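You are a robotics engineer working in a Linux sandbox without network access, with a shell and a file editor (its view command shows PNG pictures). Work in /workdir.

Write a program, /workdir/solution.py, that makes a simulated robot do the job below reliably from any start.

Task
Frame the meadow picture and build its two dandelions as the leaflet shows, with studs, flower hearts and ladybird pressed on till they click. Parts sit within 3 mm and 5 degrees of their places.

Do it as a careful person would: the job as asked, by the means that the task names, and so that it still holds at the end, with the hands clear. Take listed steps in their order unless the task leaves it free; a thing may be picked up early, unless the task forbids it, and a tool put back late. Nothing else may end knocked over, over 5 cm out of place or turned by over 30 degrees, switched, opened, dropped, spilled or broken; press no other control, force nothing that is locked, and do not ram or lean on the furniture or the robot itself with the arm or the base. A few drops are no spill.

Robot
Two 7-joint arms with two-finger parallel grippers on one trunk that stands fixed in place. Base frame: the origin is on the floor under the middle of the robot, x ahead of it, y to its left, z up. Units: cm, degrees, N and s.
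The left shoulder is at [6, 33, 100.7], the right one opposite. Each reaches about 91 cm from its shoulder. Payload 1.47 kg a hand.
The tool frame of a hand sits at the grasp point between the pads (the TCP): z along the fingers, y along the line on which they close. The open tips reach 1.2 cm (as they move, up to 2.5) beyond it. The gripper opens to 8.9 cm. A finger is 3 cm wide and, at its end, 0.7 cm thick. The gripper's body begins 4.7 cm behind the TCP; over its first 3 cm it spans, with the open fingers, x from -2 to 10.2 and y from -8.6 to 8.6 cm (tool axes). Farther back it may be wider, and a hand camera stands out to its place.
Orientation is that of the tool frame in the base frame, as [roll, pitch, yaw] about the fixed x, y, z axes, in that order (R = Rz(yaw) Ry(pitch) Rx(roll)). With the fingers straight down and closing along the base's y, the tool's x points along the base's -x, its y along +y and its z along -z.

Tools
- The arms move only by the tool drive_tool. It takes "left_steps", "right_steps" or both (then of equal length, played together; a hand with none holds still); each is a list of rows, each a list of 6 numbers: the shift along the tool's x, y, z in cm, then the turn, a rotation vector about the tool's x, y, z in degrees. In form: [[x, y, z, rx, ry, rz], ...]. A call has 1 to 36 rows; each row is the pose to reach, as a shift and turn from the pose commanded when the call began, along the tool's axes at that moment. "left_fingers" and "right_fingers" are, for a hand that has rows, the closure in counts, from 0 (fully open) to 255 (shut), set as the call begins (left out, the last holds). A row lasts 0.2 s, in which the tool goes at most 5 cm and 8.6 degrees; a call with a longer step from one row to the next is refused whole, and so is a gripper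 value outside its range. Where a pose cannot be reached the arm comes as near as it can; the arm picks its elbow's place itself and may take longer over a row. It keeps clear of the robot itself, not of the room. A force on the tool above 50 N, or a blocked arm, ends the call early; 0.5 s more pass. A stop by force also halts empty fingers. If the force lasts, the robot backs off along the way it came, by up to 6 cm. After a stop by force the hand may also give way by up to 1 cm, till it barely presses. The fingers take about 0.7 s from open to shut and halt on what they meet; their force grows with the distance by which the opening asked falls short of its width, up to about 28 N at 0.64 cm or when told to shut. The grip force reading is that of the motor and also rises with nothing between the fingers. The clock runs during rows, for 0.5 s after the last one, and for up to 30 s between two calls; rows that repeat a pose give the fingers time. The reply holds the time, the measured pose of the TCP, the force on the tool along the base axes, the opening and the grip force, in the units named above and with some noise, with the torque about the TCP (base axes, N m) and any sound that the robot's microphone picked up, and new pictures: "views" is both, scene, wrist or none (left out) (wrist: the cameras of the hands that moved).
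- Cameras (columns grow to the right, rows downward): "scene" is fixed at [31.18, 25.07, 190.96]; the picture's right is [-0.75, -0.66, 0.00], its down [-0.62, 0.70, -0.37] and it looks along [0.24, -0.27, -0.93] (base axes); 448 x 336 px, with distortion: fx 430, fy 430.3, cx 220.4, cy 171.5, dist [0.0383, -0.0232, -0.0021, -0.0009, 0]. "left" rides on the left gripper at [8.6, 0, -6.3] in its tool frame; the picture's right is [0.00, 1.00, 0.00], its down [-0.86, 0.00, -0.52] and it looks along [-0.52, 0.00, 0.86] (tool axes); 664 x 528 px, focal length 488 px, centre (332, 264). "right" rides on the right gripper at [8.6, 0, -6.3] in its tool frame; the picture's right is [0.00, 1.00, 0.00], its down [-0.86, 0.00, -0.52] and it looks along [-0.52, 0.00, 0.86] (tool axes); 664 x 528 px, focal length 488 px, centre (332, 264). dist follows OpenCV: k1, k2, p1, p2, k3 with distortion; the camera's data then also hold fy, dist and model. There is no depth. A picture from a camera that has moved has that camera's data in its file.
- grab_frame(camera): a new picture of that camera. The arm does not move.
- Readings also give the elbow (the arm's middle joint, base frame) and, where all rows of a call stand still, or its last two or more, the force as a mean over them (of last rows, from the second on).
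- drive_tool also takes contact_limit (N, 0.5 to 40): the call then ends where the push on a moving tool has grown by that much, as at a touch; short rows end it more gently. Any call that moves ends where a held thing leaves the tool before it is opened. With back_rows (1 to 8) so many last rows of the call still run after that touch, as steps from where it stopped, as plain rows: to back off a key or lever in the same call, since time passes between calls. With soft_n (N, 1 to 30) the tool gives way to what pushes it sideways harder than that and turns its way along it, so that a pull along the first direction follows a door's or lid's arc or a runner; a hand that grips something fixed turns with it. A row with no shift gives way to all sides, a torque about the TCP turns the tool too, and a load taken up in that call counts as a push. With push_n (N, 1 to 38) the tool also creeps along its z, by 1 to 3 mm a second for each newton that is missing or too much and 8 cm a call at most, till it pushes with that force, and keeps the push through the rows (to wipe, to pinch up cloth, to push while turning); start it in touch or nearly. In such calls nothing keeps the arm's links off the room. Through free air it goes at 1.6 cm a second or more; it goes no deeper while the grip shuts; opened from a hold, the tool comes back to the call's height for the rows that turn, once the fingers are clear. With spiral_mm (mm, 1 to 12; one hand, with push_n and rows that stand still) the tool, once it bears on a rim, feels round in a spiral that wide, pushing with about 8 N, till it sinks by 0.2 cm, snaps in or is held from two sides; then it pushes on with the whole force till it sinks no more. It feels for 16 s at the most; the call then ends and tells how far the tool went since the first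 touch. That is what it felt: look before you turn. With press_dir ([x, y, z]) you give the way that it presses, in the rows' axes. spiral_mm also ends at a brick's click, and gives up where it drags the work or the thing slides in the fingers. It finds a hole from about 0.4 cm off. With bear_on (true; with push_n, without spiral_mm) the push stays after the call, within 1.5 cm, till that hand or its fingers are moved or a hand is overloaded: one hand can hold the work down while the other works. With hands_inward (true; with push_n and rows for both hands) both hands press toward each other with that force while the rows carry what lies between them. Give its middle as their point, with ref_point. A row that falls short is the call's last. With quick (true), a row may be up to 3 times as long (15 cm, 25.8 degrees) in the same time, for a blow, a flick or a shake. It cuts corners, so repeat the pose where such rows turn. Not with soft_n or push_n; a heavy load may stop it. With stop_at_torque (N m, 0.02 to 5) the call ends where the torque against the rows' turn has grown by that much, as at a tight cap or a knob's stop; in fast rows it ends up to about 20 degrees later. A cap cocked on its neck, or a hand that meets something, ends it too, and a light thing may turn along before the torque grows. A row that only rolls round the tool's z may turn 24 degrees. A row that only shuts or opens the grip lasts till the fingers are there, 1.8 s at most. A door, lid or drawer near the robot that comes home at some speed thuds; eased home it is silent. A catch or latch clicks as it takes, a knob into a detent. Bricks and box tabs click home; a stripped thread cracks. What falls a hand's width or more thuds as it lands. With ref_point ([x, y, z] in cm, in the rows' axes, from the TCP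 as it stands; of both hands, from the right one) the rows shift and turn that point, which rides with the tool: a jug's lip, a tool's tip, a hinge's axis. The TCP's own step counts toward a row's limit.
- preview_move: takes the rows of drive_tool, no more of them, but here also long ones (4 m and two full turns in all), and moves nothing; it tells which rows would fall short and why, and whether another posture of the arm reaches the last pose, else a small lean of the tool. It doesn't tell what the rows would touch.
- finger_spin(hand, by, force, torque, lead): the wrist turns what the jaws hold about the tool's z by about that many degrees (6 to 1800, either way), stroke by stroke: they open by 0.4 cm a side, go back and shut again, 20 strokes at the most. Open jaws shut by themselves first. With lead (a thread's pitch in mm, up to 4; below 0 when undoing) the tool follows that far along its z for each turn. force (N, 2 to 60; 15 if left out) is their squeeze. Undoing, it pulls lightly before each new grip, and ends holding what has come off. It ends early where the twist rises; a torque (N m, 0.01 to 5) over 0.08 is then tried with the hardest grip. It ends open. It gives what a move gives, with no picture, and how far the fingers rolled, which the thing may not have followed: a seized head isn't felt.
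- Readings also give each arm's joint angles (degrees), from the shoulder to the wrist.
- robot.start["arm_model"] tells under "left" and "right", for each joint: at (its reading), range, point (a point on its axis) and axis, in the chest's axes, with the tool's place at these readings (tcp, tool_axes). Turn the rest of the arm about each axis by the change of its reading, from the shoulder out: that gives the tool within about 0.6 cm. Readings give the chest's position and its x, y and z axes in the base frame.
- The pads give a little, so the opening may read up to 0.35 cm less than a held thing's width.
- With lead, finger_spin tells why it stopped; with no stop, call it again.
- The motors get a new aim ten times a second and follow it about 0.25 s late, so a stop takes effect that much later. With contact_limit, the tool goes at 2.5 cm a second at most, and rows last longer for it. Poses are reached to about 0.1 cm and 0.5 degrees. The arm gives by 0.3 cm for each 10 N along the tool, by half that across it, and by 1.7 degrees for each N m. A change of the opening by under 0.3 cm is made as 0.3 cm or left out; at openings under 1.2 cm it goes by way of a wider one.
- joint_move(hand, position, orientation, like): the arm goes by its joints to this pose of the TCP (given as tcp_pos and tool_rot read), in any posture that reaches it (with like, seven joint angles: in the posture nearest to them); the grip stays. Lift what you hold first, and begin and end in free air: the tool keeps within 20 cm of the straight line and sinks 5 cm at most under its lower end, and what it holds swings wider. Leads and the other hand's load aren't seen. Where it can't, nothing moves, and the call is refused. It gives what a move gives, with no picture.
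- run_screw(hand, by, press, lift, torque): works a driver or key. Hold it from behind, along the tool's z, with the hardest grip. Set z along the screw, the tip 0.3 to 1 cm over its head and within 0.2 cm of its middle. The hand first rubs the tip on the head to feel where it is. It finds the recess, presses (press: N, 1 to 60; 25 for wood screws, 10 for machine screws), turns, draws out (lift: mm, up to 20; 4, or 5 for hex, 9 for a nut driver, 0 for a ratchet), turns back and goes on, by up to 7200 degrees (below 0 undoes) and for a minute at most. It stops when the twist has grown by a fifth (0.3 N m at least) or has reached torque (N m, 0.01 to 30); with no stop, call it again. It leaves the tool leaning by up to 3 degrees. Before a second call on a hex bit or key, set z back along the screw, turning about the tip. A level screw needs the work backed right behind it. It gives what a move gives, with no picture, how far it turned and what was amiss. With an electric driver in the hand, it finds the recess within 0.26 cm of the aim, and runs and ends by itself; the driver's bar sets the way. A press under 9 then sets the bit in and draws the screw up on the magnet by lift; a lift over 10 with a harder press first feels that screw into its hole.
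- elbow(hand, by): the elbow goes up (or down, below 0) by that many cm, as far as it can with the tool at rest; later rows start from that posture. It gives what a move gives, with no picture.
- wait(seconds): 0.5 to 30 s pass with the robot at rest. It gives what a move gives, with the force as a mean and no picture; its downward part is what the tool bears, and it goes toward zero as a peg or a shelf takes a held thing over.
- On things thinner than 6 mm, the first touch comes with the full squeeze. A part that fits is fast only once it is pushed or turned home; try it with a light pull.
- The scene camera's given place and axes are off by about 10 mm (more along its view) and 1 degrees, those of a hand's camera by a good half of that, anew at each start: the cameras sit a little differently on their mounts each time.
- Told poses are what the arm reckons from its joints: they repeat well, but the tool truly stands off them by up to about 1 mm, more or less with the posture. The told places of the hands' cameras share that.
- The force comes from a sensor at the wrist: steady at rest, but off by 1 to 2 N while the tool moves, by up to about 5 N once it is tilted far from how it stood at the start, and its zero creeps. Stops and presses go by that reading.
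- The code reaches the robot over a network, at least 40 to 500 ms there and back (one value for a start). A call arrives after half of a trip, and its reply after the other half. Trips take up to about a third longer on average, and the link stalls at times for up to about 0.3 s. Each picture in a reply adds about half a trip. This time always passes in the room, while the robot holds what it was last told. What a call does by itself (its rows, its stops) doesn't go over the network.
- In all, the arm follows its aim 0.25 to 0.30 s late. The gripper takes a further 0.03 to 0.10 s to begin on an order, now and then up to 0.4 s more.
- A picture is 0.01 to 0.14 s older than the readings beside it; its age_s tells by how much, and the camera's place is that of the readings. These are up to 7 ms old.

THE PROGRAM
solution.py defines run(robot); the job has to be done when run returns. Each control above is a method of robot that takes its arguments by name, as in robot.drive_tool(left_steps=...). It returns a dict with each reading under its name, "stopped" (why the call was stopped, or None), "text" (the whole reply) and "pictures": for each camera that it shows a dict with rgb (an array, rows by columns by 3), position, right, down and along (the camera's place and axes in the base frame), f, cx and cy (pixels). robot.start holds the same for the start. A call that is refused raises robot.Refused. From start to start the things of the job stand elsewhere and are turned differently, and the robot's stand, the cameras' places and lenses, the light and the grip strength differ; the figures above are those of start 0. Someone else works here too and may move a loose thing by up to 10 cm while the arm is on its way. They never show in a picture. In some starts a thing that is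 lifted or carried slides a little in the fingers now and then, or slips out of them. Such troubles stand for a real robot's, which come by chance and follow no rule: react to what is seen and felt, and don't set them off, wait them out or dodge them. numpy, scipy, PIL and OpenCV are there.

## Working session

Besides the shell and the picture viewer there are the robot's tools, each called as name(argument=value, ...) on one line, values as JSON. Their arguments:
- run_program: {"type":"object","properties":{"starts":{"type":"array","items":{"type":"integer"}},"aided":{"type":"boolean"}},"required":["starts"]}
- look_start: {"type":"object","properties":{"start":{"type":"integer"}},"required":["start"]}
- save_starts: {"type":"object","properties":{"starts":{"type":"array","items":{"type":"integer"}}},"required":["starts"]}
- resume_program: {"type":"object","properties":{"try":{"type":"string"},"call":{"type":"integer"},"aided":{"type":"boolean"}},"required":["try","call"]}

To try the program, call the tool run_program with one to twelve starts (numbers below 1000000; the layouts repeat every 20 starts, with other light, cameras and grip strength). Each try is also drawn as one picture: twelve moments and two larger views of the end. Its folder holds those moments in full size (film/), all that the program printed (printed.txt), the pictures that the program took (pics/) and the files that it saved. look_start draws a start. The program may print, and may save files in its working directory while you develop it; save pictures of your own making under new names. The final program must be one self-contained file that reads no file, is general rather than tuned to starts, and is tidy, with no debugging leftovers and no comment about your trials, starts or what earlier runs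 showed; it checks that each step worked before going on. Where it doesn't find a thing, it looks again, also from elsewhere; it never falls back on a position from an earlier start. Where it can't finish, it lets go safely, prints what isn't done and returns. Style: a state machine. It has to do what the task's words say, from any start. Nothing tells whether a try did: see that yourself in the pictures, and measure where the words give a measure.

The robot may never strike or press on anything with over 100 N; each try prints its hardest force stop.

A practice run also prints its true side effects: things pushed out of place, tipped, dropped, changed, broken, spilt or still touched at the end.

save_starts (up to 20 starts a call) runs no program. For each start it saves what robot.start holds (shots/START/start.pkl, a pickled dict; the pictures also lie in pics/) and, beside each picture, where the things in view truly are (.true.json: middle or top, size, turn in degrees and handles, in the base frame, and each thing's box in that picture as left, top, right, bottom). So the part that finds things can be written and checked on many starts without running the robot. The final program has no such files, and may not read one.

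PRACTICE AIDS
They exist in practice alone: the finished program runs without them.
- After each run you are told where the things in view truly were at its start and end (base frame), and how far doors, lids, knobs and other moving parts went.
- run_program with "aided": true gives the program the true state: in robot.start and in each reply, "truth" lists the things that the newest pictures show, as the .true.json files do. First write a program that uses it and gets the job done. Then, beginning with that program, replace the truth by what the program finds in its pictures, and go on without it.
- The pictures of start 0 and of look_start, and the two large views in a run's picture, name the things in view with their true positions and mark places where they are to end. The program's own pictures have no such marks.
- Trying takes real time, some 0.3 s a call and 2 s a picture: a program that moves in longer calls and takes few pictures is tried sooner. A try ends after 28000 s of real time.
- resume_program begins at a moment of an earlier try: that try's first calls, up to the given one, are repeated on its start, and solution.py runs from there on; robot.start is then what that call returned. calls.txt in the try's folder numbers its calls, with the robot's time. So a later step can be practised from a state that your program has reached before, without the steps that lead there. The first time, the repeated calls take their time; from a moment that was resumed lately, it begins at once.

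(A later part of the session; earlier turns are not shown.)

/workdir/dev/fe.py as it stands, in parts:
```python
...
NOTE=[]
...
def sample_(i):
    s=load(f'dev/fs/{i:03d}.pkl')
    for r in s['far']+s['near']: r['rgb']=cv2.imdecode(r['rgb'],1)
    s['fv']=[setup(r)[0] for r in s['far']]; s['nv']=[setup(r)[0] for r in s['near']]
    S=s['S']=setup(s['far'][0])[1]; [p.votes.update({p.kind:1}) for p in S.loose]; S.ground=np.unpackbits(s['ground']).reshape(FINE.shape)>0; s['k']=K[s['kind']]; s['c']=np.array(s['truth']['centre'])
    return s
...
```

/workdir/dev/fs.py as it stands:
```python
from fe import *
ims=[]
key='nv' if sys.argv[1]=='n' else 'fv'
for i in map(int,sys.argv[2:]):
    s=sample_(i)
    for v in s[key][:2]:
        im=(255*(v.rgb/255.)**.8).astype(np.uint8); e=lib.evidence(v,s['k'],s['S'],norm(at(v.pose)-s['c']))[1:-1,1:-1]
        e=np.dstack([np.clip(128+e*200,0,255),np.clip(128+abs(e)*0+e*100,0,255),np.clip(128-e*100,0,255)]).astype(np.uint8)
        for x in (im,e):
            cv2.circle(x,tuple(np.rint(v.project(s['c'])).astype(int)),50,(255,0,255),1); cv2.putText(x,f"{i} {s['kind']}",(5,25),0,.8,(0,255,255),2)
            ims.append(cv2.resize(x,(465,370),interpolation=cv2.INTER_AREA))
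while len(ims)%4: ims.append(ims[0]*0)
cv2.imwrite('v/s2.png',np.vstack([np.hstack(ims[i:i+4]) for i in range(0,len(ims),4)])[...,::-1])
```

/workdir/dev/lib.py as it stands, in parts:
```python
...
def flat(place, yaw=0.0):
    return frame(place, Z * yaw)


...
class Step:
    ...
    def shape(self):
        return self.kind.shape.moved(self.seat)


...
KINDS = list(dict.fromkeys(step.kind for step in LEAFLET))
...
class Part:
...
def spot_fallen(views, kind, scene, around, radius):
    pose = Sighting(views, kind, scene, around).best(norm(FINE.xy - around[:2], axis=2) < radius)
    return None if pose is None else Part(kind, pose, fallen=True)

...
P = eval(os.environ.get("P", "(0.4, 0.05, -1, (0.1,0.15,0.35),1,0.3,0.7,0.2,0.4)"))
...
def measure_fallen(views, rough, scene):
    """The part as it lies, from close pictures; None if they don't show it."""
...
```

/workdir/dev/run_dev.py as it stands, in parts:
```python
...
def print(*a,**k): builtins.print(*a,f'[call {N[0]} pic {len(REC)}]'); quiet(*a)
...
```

```bash
cd /workdir && export OMP_NUM_THREADS=1 OPENBLAS_NUM_THREADS=1; python3 dev/fs.py n 67 66; cat > dev/fneg.py <<'E'
from fe import *
def neg(i):
    s=sample_(i); rng=np.random.default_rng(i); out=[]
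    for k in rng.permutation([k for k in KINDS if k is not s['k']])[:2]:
        S=s['S']; S.loose.append(Part(s['k'],flat(s['c']-s['k'].middle,s['truth']['yaw'])))
        NOTE.clear(); q=None
        p=lib.spot_fallen(s['nv'],k,S,s['c'],13)
        if p and k.shape.solids: q=lib.measure_fallen(s['nv'],p,S)
        out.append((k.name,i,q is not None,' ; '.join(NOTE[-2:])[:130]))
    return out
with mpr.Pool(2) as P: res=sum(P.map(neg,range(0,77,2),1),[])
for r in sorted(res): print(*r)
E
python3 dev/fneg.py
```

```text
brown heart 16 True fallen -0.11 [55.09, -15.41, 76.77] 98.47 ; way [[3.3, 0.69, 101.0, 0.01], [2.8, 0.69, 123.0, 0.07], [2.7, 0.69, 122.0, 0.07], [2.
brown heart 18 True fallen -0.01 [69.81, 3.65, 77.76] 0.82 ; way [[1.2, 0.67, 37.0, 0.06], [1.2, 0.59, 95.0, 0.0], [0.9, 0.6, 42.0, 0.03], [0.8, 0.6, 
brown heart 20 True fallen 0.18 [49.77, -9.48, 74.77] 1.66 ; way [[2.1, 0.64, 91.0, 0.0], [1.3, 0.6, 133.0, 0.05], [1.1, 0.56, 137.0, 0.02], [0.9, 0.5
brown heart 58 False fallen -0.01 [33.93, -16.7, 74.98] 93.12 ; way [[1.5, 0.58, 4.0, 0.01], [0.3, 0.5, 90.0, 0.05], [0.2, 0.47, 90.0, 0.01], [-0.0, 0.
brown heart 66 True fallen -0.03 [62.36, 13.49, 77.77] 0.58 ; way [[1.7, 0.65, 42.0, 0.07], [1.0, 0.64, 7.0, 0.11], [0.5, 0.55, 48.0, 0.08], [-0.0, 0.
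brown heart 70 True fallen -0.01 [69.88, 7.02, 77.77] 0.62 ; way [[1.4, 0.69, 46.0, 0.08], [1.2, 0.6, 94.0, 0.03], [1.0, 0.69, 42.0, 0.14], [1.0, 0.61
brown heart 72 False fallen -0.09 [82.38, -33.61, 76.76] 89.34 ; way [[0.3, 0.47, 95.0, 0.0], [-0.3, 0.52, 87.0, 0.13], [-0.4, 0.45, 45.0, 0.04], [-0.4
calyx 2 False fallen 0.14 [62.1, -11.64, 78.16] 60.81
calyx 10 False fallen 0.13 [54.71, 4.77, 78.21] 62.17
calyx 26 False fallen 0.13 [53.59, -1.14, 77.57] 109.37
calyx 46 False fallen 0.03 [55.51, -3.47, 77.93] 45.98
calyx 50 False fallen 0.18 [56.51, 6.61, 77.58] 41.05
calyx 54 False fallen 0.29 [56.59, -0.22, 76.98] 149.46
grey small ring 0 False fallen 0.13 [62.09, -17.37, 76.2] 0.6
grey small ring 6 False fallen 0.17 [57.73, -0.33, 78.45] 46.33
grey small ring 36 False fallen 0.23 [75.46, 16.51, 75.73] 64.83
grey small ring 42 False fallen 0.18 [56.44, -8.11, 77.21] 115.92
grey small ring 46 False fallen 0.13 [55.82, -10.7, 78.04] 46.9
grey small ring 64 False fallen 0.2 [60.96, 8.02, 76.86] 28.68
grey small ring 76 False fallen 0.18 [36.74, -50.82, 74.56] 3.48
ladybird 26 True fallen -0.08 [55.42, -8.0, 77.32] 91.28 ; way [[2.5, 0.71, 92.0, 0.0], [2.4, 0.7, 92.0, 0.0], [2.0, 0.7, 46.0, 0.0], [1.9, 0.66, 1
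ladybird 28 True fallen -0.03 [67.56, -8.18, 77.87] 0.42 ; way [[1.6, 0.77, 96.0, 0.0], [1.1, 0.68, 92.0, 0.05], [1.0, 0.67, 138.0, 0.03], [0.7, 0.
ladybird 34 True fallen -0.03 [52.32, 1.03, 76.62] 0.28 ; way [[1.5, 0.81, 86.0, 0.11], [1.4, 1.0, 49.0, 0.16], [1.4, 0.83, 43.0, 0.09], [1.4, 0.77
ladybird 56 True fallen -0.06 [56.49, 5.54, 77.16] 92.35 ; way [[3.2, 0.9, 39.0, 0.01], [2.6, 0.82, 86.0, 0.02], [2.6, 0.81, 95.0, 0.02], [2.5, 0.8
ladybird 68 False fallen -0.03 [67.77, 19.23, 74.87] 0.1 ; way [[-0.0, 0.0, 180.0, 0.0], [-0.0, 0.0, 135.0, 0.0], [-0.0, 0.0, 135.0, 0.0], [-0.0, 0.
long rail 2 False fallen -0.07 [47.84, -34.03, 75.33] 5.18 ; way [[-1.4, 0.12, 90.0, 0.12], [-1.4, 0.07, 90.0, 0.03], [-1.5, 0.12, 90.0, 0.13], [-1.
long rail 4 False fallen -0.09 [83.4, 0.32, 76.12] 10.3
long rail 8 False fallen -0.11 [52.54, 1.26, 78.3] 90.02 ; way [[3.3, 0.55, 180.0, 0.0], [2.6, 0.53, 0.0, 0.0], [2.0, 0.51, 180.0, 0.0], [1.3, 0.49,
long rail 16 False fallen -0.2 [53.52, 0.75, 79.65] 86.69 ; way [[3.9, 0.56, 91.0, 0.0], [3.9, 0.55, 91.0, 0.0], [3.8, 0.55, 90.0, 0.0], [3.5, 0.55, 
long rail 24 False fallen -0.05 [74.02, -24.27, 74.93] 0.34 ; way [[-0.0, 0.0, 180.0, 0.0], [-0.3, 0.39, 91.0, 0.01], [-0.9, 0.28, 1.0, 0.03], [-1.3,
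long rail 36 False fallen -0.03 [67.34, -18.7, 74.98] 0.16 ; way [[0.1, 0.48, 91.0, 0.02], [-0.0, 0.44, 179.0, 0.02], [-0.0, 0.0, 180.0, 0.0], [-0.0,
long rail 38 False fallen -0.11 [49.19, -6.22, 78.11] 6.98 ; way [[3.5, 0.57, 1.0, 0.0], [3.3, 0.56, 1.0, 0.0], [2.8, 0.54, 179.0, 0.0], [2.7, 0.55, 
long rail 44 False fallen -0.05 [46.34, -20.33, 78.07] 22.87 ; way [[-0.9, 0.43, 0.0, 0.1], [-0.9, 0.42, 0.0, 0.06], [-1.0, 0.41, 180.0, 0.04], [-1.1
long rail 74 True fallen -0.02 [48.68, 13.89, 74.92] 0.13 ; way [[3.1, 0.65, 0.0, 0.03], [2.7, 0.67, 1.0, 0.12], [2.6, 0.62, 0.0, 0.01], [2.3, 0.61,
long rail 76 False fallen 0.12 [48.09, -52.58, 76.27] 41.62 ; way [[-1.6, 0.4, 5.0, 0.1], [-2.1, 0.39, 4.0, 0.13], [-2.3, 0.38, 4.0, 0.09], [-2.4, 0.
orange small ring 22 False fallen 0.18 [63.11, -7.21, 80.18] 128.42
orange small ring 28 False fallen 0.18 [50.61, -0.87, 78.03] 144.04
orange small ring 30 False fallen 0.18 [50.38, 3.45, 77.48] 1.5
orange small ring 32 False fallen 0.18 [54.76, -9.99, 77.63] 6.24
orange small ring 34 False fallen 0.11 [54.72, 5.26, 78.22] 135.94
orange small ring 42 False fallen 0.03 [54.49, -7.82, 78.19] 58.47
orange small ring 52 False fallen 0.12 [56.72, 9.7, 80.16] 134.85
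orange small ring 58 False fallen 0.04 [55.36, -16.24, 77.42] 64.58
orange small ring 60 False fallen 0.02 [38.25, -30.95, 75.61] 69.0
orange small ring 62 False fallen 0.05 [46.18, 6.07, 77.08] 41.9
short rail 4 False fallen -0.04 [81.46, -18.38, 74.95] 0.23 ; way [[-0.0, 0.0, 180.0, 0.0], [-0.0, 0.0, 180.0, 0.0], [-0.0, 0.0, 180.0, 0.0], [-0.0, 
short rail 10 False fallen -0.1 [53.29, -1.49, 77.95] 1.5 ; way [[4.1, 0.57, 180.0, 0.01], [3.8, 0.56, 180.0, 0.0], [3.8, 0.56, 0.0, 0.0], [3.5, 0.55,
short rail 12 True fallen -0.06 [61.19, -10.15, 77.94] 0.88 ; way [[5.9, 0.69, 2.0, 0.0], [5.6, 0.68, 178.0, 0.0], [5.1, 0.67, 2.0, 0.0], [5.1, 0.66,
short rail 22 True fallen -0.05 [51.1, -4.37, 79.82] 176.63 ; way [[5.4, 0.63, 3.0, 0.0], [5.3, 0.63, 177.0, 0.0], [4.8, 0.61, 3.0, 0.02], [4.7, 0.61
short rail 32 True fallen 0.02 [39.22, 2.96, 75.48] 37.69 ; way [[6.8, 0.78, 94.0, 0.01], [6.7, 0.78, 94.0, 0.06], [6.6, 0.76, 94.0, 0.04], [6.5, 0.7
short rail 66 False fallen -0.04 [86.45, 3.11, 74.93] 0.33
stud 6 False fallen 0.12 [71.35, 0.01, 76.46] 1.0 ; way [[-0.9, 0.41, 47.0, 0.02], [-1.2, 0.44, 52.0, 0.09], [-1.4, 0.41, 42.0, 0.07], [-1.4, 0
stud 18 True fallen -0.03 [53.81, 9.14, 77.71] 0.65 ; way [[1.7, 0.83, 136.0, 0.04], [1.4, 0.75, 137.0, 0.0], [1.0, 0.67, 92.0, 0.03], [0.9, 0.
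stud 40 False fallen -0.28 [53.26, -6.21, 77.9] 89.61 ; way [[0.8, 0.52, 40.0, 0.0], [0.7, 0.57, 175.0, 0.1], [0.6, 0.5, 142.0, 0.01], [0.5, 0.5
stud 48 False fallen -0.07 [56.59, 8.3, 76.17] 37.3 ; way [[0.3, 0.5, 138.0, 0.04], [-0.2, 0.45, 48.0, 0.04], [-0.3, 0.46, 51.0, 0.07], [-0.3, 0
stud 50 False fallen -0.05 [62.9, 1.69, 77.27] 1.05 ; way [[1.2, 0.52, 130.0, 0.02], [1.1, 0.52, 42.0, 0.0], [0.7, 0.53, 37.0, 0.05], [0.7, 0.52
stud 54 True fallen 0.43 [55.75, 22.89, 75.0] 20.81 ; way [[3.5, 0.7, 2.0, 0.0], [2.8, 0.62, 176.0, 0.0], [2.3, 0.62, 91.0, 0.03], [2.1, 0.58, 
stud 64 False fallen -0.09 [56.49, 23.26, 75.56] 0.57 ; way [[0.6, 0.56, 125.0, 0.12], [0.6, 0.51, 132.0, 0.04], [0.5, 0.48, 131.0, 0.01], [0.5,
stud 70 True fallen 0.14 [73.42, 29.37, 74.73] 1.16 ; way [[2.3, 0.85, 7.0, 0.18], [2.0, 0.68, 39.0, 0.03], [2.0, 0.67, 51.0, 0.02], [1.7, 0.63
stud 72 False fallen -0.28 [81.39, -32.92, 76.71] 89.7 ; way [[0.3, 0.47, 105.0, 0.0], [-0.4, 0.43, 3.0, 0.02], [-0.9, 0.4, 48.0, 0.02], [-1.0, 
stud 74 False fallen -0.02 [69.7, 3.36, 77.71] 0.24 ; way [[-0.0, 0.0, 180.0, 0.0], [-0.0, 0.0, 135.0, 0.0], [-0.0, 0.0, 135.0, 0.0], [-0.0, 0.0
white wide ring 0 False fallen 0.12 [61.76, -17.11, 76.58] 14.02
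white wide ring 14 False fallen 0.22 [55.5, 3.01, 76.18] 0.82
white wide ring 24 False fallen 0.18 [57.08, 9.61, 76.4] 8.03
white wide ring 38 False fallen 0.31 [51.02, 1.16, 76.29] 2.31
white wide ring 48 False fallen 0.07 [61.5, 16.11, 75.71] 40.26
white wide ring 56 False fallen 0.6 [62.4, 9.72, 80.19] 16.02
yellow heart 8 True fallen -0.3 [54.83, -2.24, 76.73] 78.87 ; way [[3.6, 0.69, 133.0, 0.0], [3.4, 0.7, 138.0, 0.04], [3.2, 0.65, 138.0, 0.0], [2.9, 0.
yellow heart 12 False fallen -0.28 [60.3, 3.42, 77.51] 113.44 ; way [[0.9, 0.5, 90.0, 0.01], [0.8, 0.5, 131.0, 0.01], [0.2, 0.48, 135.0, 0.03], [0.2, 0.
yellow heart 14 True fallen -0.2 [68.48, -7.28, 78.18] 47.17 ; way [[2.3, 0.66, 136.0, 0.01], [2.1, 0.65, 95.0, 0.02], [2.0, 0.69, 129.0, 0.04], [2.0, 
yellow heart 20 False fallen 0.02 [56.11, -10.01, 75.96] 1.11 ; way [[-1.2, 0.49, 117.0, 0.21], [-1.2, 0.49, 117.0, 0.23], [-2.0, 0.28, 43.0, 0.08], [-2
yellow heart 30 False fallen -0.1 [67.72, 13.54, 78.63] 104.03 ; way [[-0.4, 0.39, 44.0, 0.0], [-0.7, 0.34, 85.0, 0.0], [-1.3, 0.29, 11.0, 0.0], [-1.3, 
yellow heart 40 True fallen -0.3 [55.22, -6.28, 76.66] 95.35 ; way [[3.9, 0.74, 130.0, 0.0], [3.5, 0.75, 92.0, 0.0], [2.8, 0.68, 86.0, 0.0], [2.8, 0.68
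yellow heart 60 False fallen -0.23 [38.24, -11.96, 74.97] 93.5 ; way [[0.0, 0.49, 5.0, 0.06], [-0.3, 0.47, 126.0, 0.06], [-0.6, 0.47, 95.0, 0.08], [-1.0
yellow heart 68 True fallen 0.27 [68.71, 22.39, 75.07] 37.35 ; way [[2.1, 0.75, 42.0, 0.02], [1.8, 0.64, 170.0, 0.0], [1.7, 0.66, 43.0, 0.0], [1.7, 0.6
yellow wide ring 44 False fallen 0.09 [55.8, -6.57, 77.73] 104.36
yellow wide ring 52 False fallen 0.18 [75.82, 11.19, 76.16] 58.48
yellow wide ring 62 False fallen 0.03 [46.19, 6.22, 77.07] 137.24
```

View /workdir/v/s2.png

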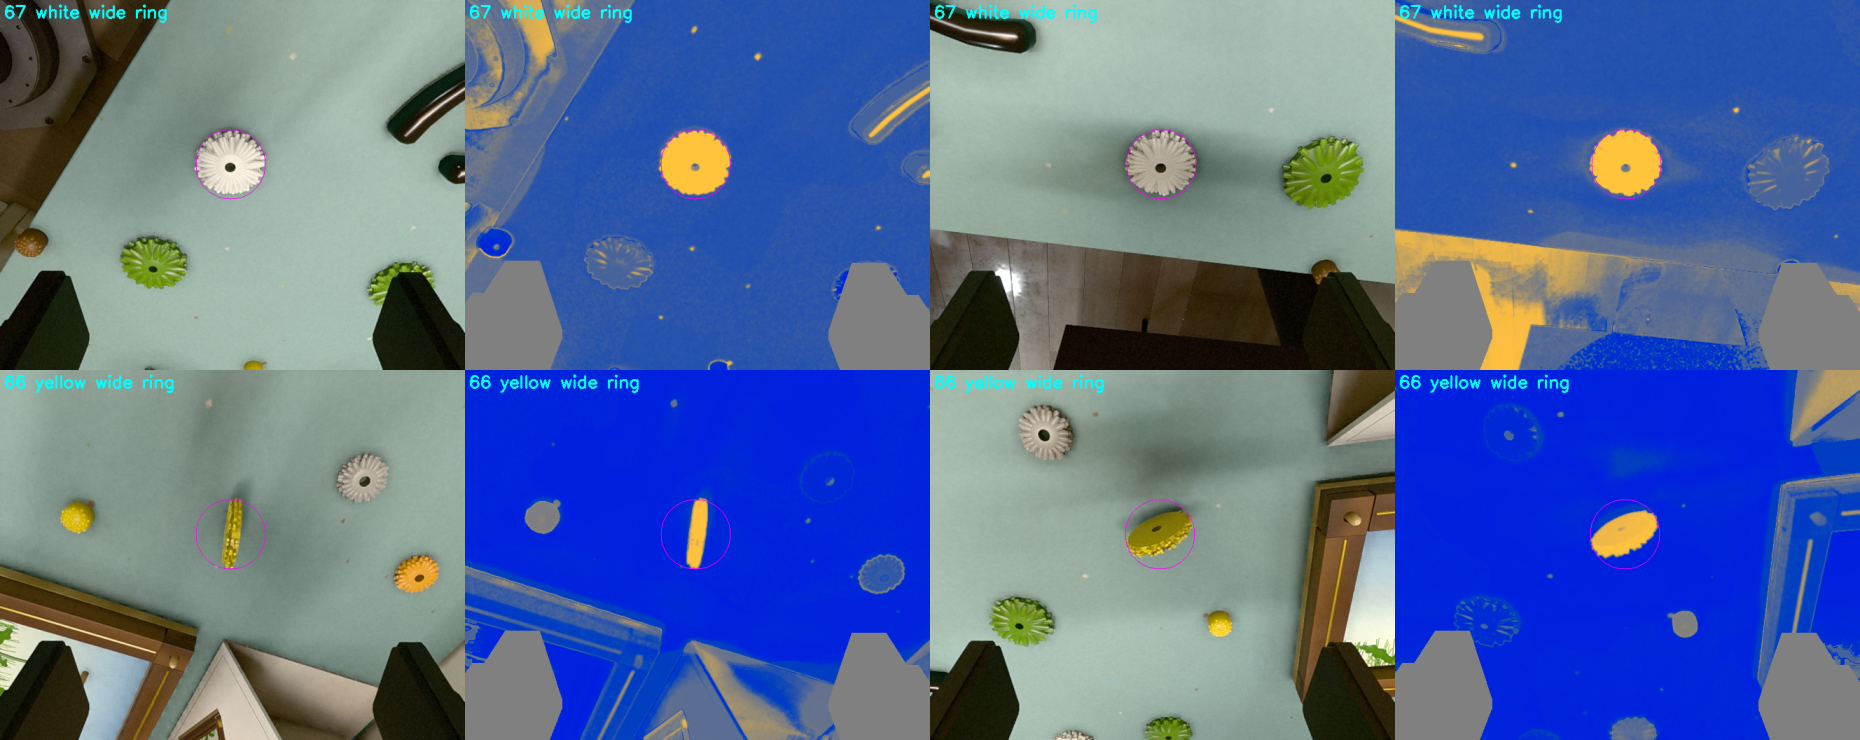

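```bash
cd /workdir && ls src dev && wc -l src/*.py && cat src/e_z_fallen.py
```

```text
dev:
b1.py
base.py
core0.py
crop.py
drop.py
drops.py
ed.py
fe.py
fitgeo.py
fneg.py
fs
fs.py
fv.py
geo.pkl
geo.py
held.py
jm.py
lay.py
ld.py
lib.py
m.py
mk.sh
mkset.py
model_run.py
mp.py
res.sh
resume_part.py
run_dev.py
runs
sh.py
sh1.py
shots
slip.py
slip2.py
survey_run.py
t1.py
t10.py
t11.py
t12.py
t13.py
t14.py
t15.py
t16.py
t17.py
t18.py
t19.py
t2.py
t20.py
t21.py
t22.py
t23.py
t24.py
t25.py
t3.py
t30.py
t31.py
t32.py
t33.py
t34.py
t35.py
t36.py
t37.py
t38.py
t4.py
t5.py
t6.py
t7.py
t8.py
t9.py
touch.py
tri.py
turn.py
v
x1.py

src:
a_geometry.py
b_kit.py
c_view.py
d_hand.py
e_scene.py
e_z_fallen.py
f_plan.py
g_job.py
h_dev.py
   166 src/a_geometry.py
   145 src/b_kit.py
   388 src/c_view.py
   258 src/d_hand.py
   282 src/e_scene.py
   174 src/e_z_fallen.py
   272 src/f_plan.py
   582 src/g_job.py
     4 src/h_dev.py
  2271 total


# ---------------------------------------------------------------- fallen parts

BOARD_PATCHES = Shape([box((x, x + 1.6), (-10.2, 10.2), (PANEL_TOP - 0.1, PANEL_TOP))
                       for x in np.linspace(-7.2, 5.6, 9)] + BOARD.solids)


def evidence(view, kind, scene, distance):
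    """How much more each pixel looks like the part than like its surroundings or a known thing."""
    tints, free = view.tints, ~view.mask(view.fingers(), 6)
    known = free.copy()

    def like_kind(other):
        return other.likeness(tints + (other.tint - tints) * Z / 2) ** P[5]

    def like_tint(other):
        return np.exp(-0.5 * np.sum(((tints - other) / np.multiply(P[3], P[4])) ** 2, axis=-1))

    window = min(round(3 * kind.width * view.focal / distance) | 1, 255)
    around = cv2.medianBlur(np.uint8((tints * 40 + 128).clip(0, 255)), window) / 40 - 3.2
    usual = np.maximum(like_tint(around), np.where(is_bare(tints), P[6], 0.3))
    for other in KINDS:
        cover = [piece for part in scene.parts() if part.kind is other for piece in part.cover()]
        usual = np.maximum(usual, view.mask(cover, 3) * like_kind(other))
        free &= ~view.mask(cover, 0)
    for piece in BOARD_PATCHES.cover(scene.board):
        own = view.mask([piece], 0) & free
        if own.any():
            usual = np.maximum(usual, view.mask([piece], 8) * like_tint(np.median(tints[own], axis=0)))
        free &= ~own
    return np.pad((like_kind(kind) - usual) * known, 1)


def dark_spots(view, distance):
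    """How much each pixel looks like the middle of a part's hole."""
    shade, radius = np.log(view.smooth.sum(2) + 24), 0.37 * view.focal / distance
    disc = cv2.getStructuringElement(cv2.MORPH_ELLIPSE, (2 * round(1.6 * radius) + 1,) * 2)
    return cv2.GaussianBlur(cv2.morphologyEx(shade, cv2.MORPH_BLACKHAT, disc).clip(0, 1), None, radius / 2)


def spread_of(points):
    """A measure of the area that each set of points covers."""
    points = points - points.mean(-2, keepdims=True)
    return np.sqrt(np.linalg.det(np.swapaxes(points, -1, -2) @ points))


class Sighting:
    """Judges poses of a fallen part by pictures of one place, and by what it would lie on."""

    def __init__(self, views, kind, scene, around):
        self.views, self.kind, self.heights = views, kind, scene.heights()
        self.table = FINE.morph(scene.level_ground(), cv2.MORPH_CLOSE, 2)
        distances = [norm(at(view.pose) - around) for view in views]
        self.evidence = [evidence(view, kind, scene, d) for view, d in zip(views, distances)]
        self.holes = [dark_spots(view, d) * (not kind.shape.solids) for view, d in zip(views, distances)]

    def scores(self, middles, turns):
        points, axes = self.kind.filling - self.kind.middle, turns.apply(Z)
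        filled = middles[:, None] + points @ turns.inv().as_matrix()
        most, seen = np.where(FINE.read(self.table, filled), 1, 0), []
        for view, image, holes in zip(self.views, self.evidence, self.holes):
            pixels, rays = view.project(filled), at(view.pose) - middles
            area = spread_of(pixels) * np.sum(rays ** 2, axis=1) / view.focal ** 2 / spread_of(points[:, :2])
            mouths = middles + axes * LAYER / 2 * np.sign(np.sum(axes * rays, axis=1))[:, None]
            seen.append(area * np.minimum(sample(image, pixels + 1), most).mean(1)
                        + P[8] * sample(holes, view.project(mouths[None]))[0])
        above = np.sort(filled[..., 2] - FINE.read(self.heights, filled) - 0.2)
        sunk = 2 * np.clip(-above, 0, 0.5).mean(1) + P[7] * np.clip(-above[:, 2], 0, 1)
        return np.mean(seen, axis=0) - sunk - P[0] * above[:, 0].clip(0, 3) - P[1] * above.mean(1)

    def best(self, cells):
        """The likeliest pose over these cells, by random search; None if there is no likely one."""
        kind, chance, cells = self.kind, np.random.default_rng(0), cells & self.table
        if not cells.any():
            return None
        places = np.dstack([FINE.xy, self.heights + kind.middle[2]])
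        odds = sum(sample(image, view.project(places) + 1)
                   for view, image in zip(self.views, self.evidence))[cells].clip(0) + 0.02
        middles = chance.choice(places[cells], 8000, p=odds / odds.sum())
        middles[:, 2] += chance.exponential(0.5, len(middles))
        turns = Rotation.from_rotvec(np.outer(chance.uniform(0, np.pi, len(middles)), Z))
        steps = np.array([[2, 0.6, 0.6], [0.6, 0.1, 0.1]] if kind.is_rail else [[0.5] * 3, [0.6] * 3])
        for spread, count in zip(np.geomspace(2, 0.1, 10), (200, 150, 100, 60, 40, 30, 20, 20, 20, 20)):
            best = np.resize(np.argsort(-self.scores(middles, turns))[:count], 2000)
            noise = spread * steps * chance.normal(size=(2000, 2, 3)) * chance.random((2000, 2, 3))
            noise[:count] = 0
            middles = middles[best] + turns[best].apply(noise[:, 0])
            turns = turns[best] * Rotation.from_rotvec(noise[:, 1])
        scores = self.scores(middles, turns)
        best = scores.argmax()
        pose = frame(middles[best], turns[best].as_rotvec(degrees=True)) @ frame(-kind.middle)
        log("fallen", scores.max(), middles[best], norm(lean_of(pose)))
        return pose if scores[best] > P[2] else None


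def spot_fallen(views, kind, scene, around, radius):
    pose = Sighting(views, kind, scene, around).best(norm(FINE.xy - around[:2], axis=2) < radius)
    return None if pose is None else Part(kind, pose, fallen=True)

import os
P = eval(os.environ.get("P", "(0.4, 0.05, -1, (0.1,0.15,0.35),1,0.3,0.7,0.2,0.4)"))

def ribs(view, part, cover):
    """How strongly the face of a ring that the camera sees is ribbed."""
    kind, eye = part.kind, apply(inv(part.pose), at(view.pose))
    points = apply(part.pose, circle(0.3 * kind.width, 0.8 * (eye[2] > 0), corners=180))
    shade = np.log(sample(view.smooth, view.project(points[None]))[0].sum(1) + 24)
    ripple = np.abs(shade - gaussian_filter1d(shade, 3, mode="wrap"))
    seen = view.shows(points, cover)
    return np.median(ripple[seen]) if seen.mean() > 0.5 else np.nan


def ring_as_it_lies(views, part, cover):
    """The fallen ring's pose with its ribbed face where the pictures show it; its underside is smooth."""
    rays = np.array([at(view.pose) - at(part.pose) for view in views])
    sights = rays @ part.pose[:3, 2] / norm(rays, axis=1)
    best = max(sights, key=abs)
    ribbed = [ribs(view, part, cover) for view, sight in zip(views, sights) if sight / best > 0.7]
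    log("ribs", np.array(ribbed) * 100)
    if (np.fmax.reduce(ribbed) < 0.008) == (best < 0):
        return part.pose
    return part.pose @ frame(part.kind.middle, X * 180) @ frame(-part.kind.middle)


def unrest(kind, pose, levels):
    """How far the part floats above what is under it; negative if it sinks in."""
    points = apply(pose, np.vstack([kind.shape.points, kind.filling]))
    sunk, afloat = (points[:, 2:] - FINE.read(levels, points)).min(0)
    return min(sunk, max(afloat, 0))


def solid_as_it_lies(views, part, cover, levels):
    """Of the ways in which a rail or a cap can lie, the one whose edges the pictures show best."""
    kind, middle, length = part.kind, apply(part.pose, part.kind.middle), part.pose[:3, 0]
    if kind.is_rail:
        level = flat(middle, bearing(length)) @ frame(turn=Y * -np.degrees(np.arcsin(length[2])))
        guesses = [level @ frame(X * along, X * roll) for roll in range(0, 360, 90)
                   for along in np.linspace(-3, 3, 7)]
        spins = np.diag([4, 1.5, 1.5]) @ level[:3, :3].T
    else:
        guesses = [flat(middle, yaw) @ frame(turn=X * tilt) for tilt in range(0, 181, 45)
                   for yaw in range(0, 360, 40 if tilt % 180 else 360)]
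        spins = 12 * np.eye(3)
    centred = frame(-kind.middle)
    shape = Shape(kind.shape.solids, kind.shape.marks).moved(centred)
    free, fits = freedoms(0.3 * np.eye(3), spins), []
    for guess in guesses:
        guess = shifted(guess, -Z * np.clip(unrest(kind, guess @ centred, levels), -0.6, 0.6))
        pose, support = refine(views, shape, guess, free, cover, (9, 6, 4, 3, 2))
        shown = sum(len(view.contour(shape, pose, cover)[0]) for view in views)
        misfit = abs(unrest(kind, pose @ centred, levels))
        fits.append(((support - 0.45 - misfit * (0.15 if kind.is_rail else 0.7)) * shown ** 0.5, support, pose, misfit))
    log("way", sorted([(round(s, 1), u, round(norm(lean_of(p))), m) for s, u, p, m in fits])[::-1][:4])
    _, support, pose, _ = max(fits, key=lambda result: result[0])
    return pose @ centred if support > 0.6 else None


def measure_fallen(views, rough, scene):
    """The part as it lies, from close pictures; None if they don't show it."""
    kind, cover = rough.kind, scene.things()
    part = spot_fallen(views, kind, scene, apply(rough.pose, kind.middle), 3)
    if part is None:
        return None
    if kind.shape.solids:
        levels = np.dstack([FINE.morph(scene.heights(), way, 0.4) for way in (cv2.MORPH_ERODE, cv2.MORPH_DILATE)])
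        pose = solid_as_it_lies(views, part, cover, levels)
    else:
        pose = ring_as_it_lies(views, part, cover)
    if pose is None:
        return None
    if norm(lean_of(pose)) < (5 if kind.is_rail else 14) and at(pose)[2] < scene.table + 0.6:
        return Part(kind, scene.on_table(pose), Counter({kind: 1}))
    return Part(kind, pose, fallen=True)
```

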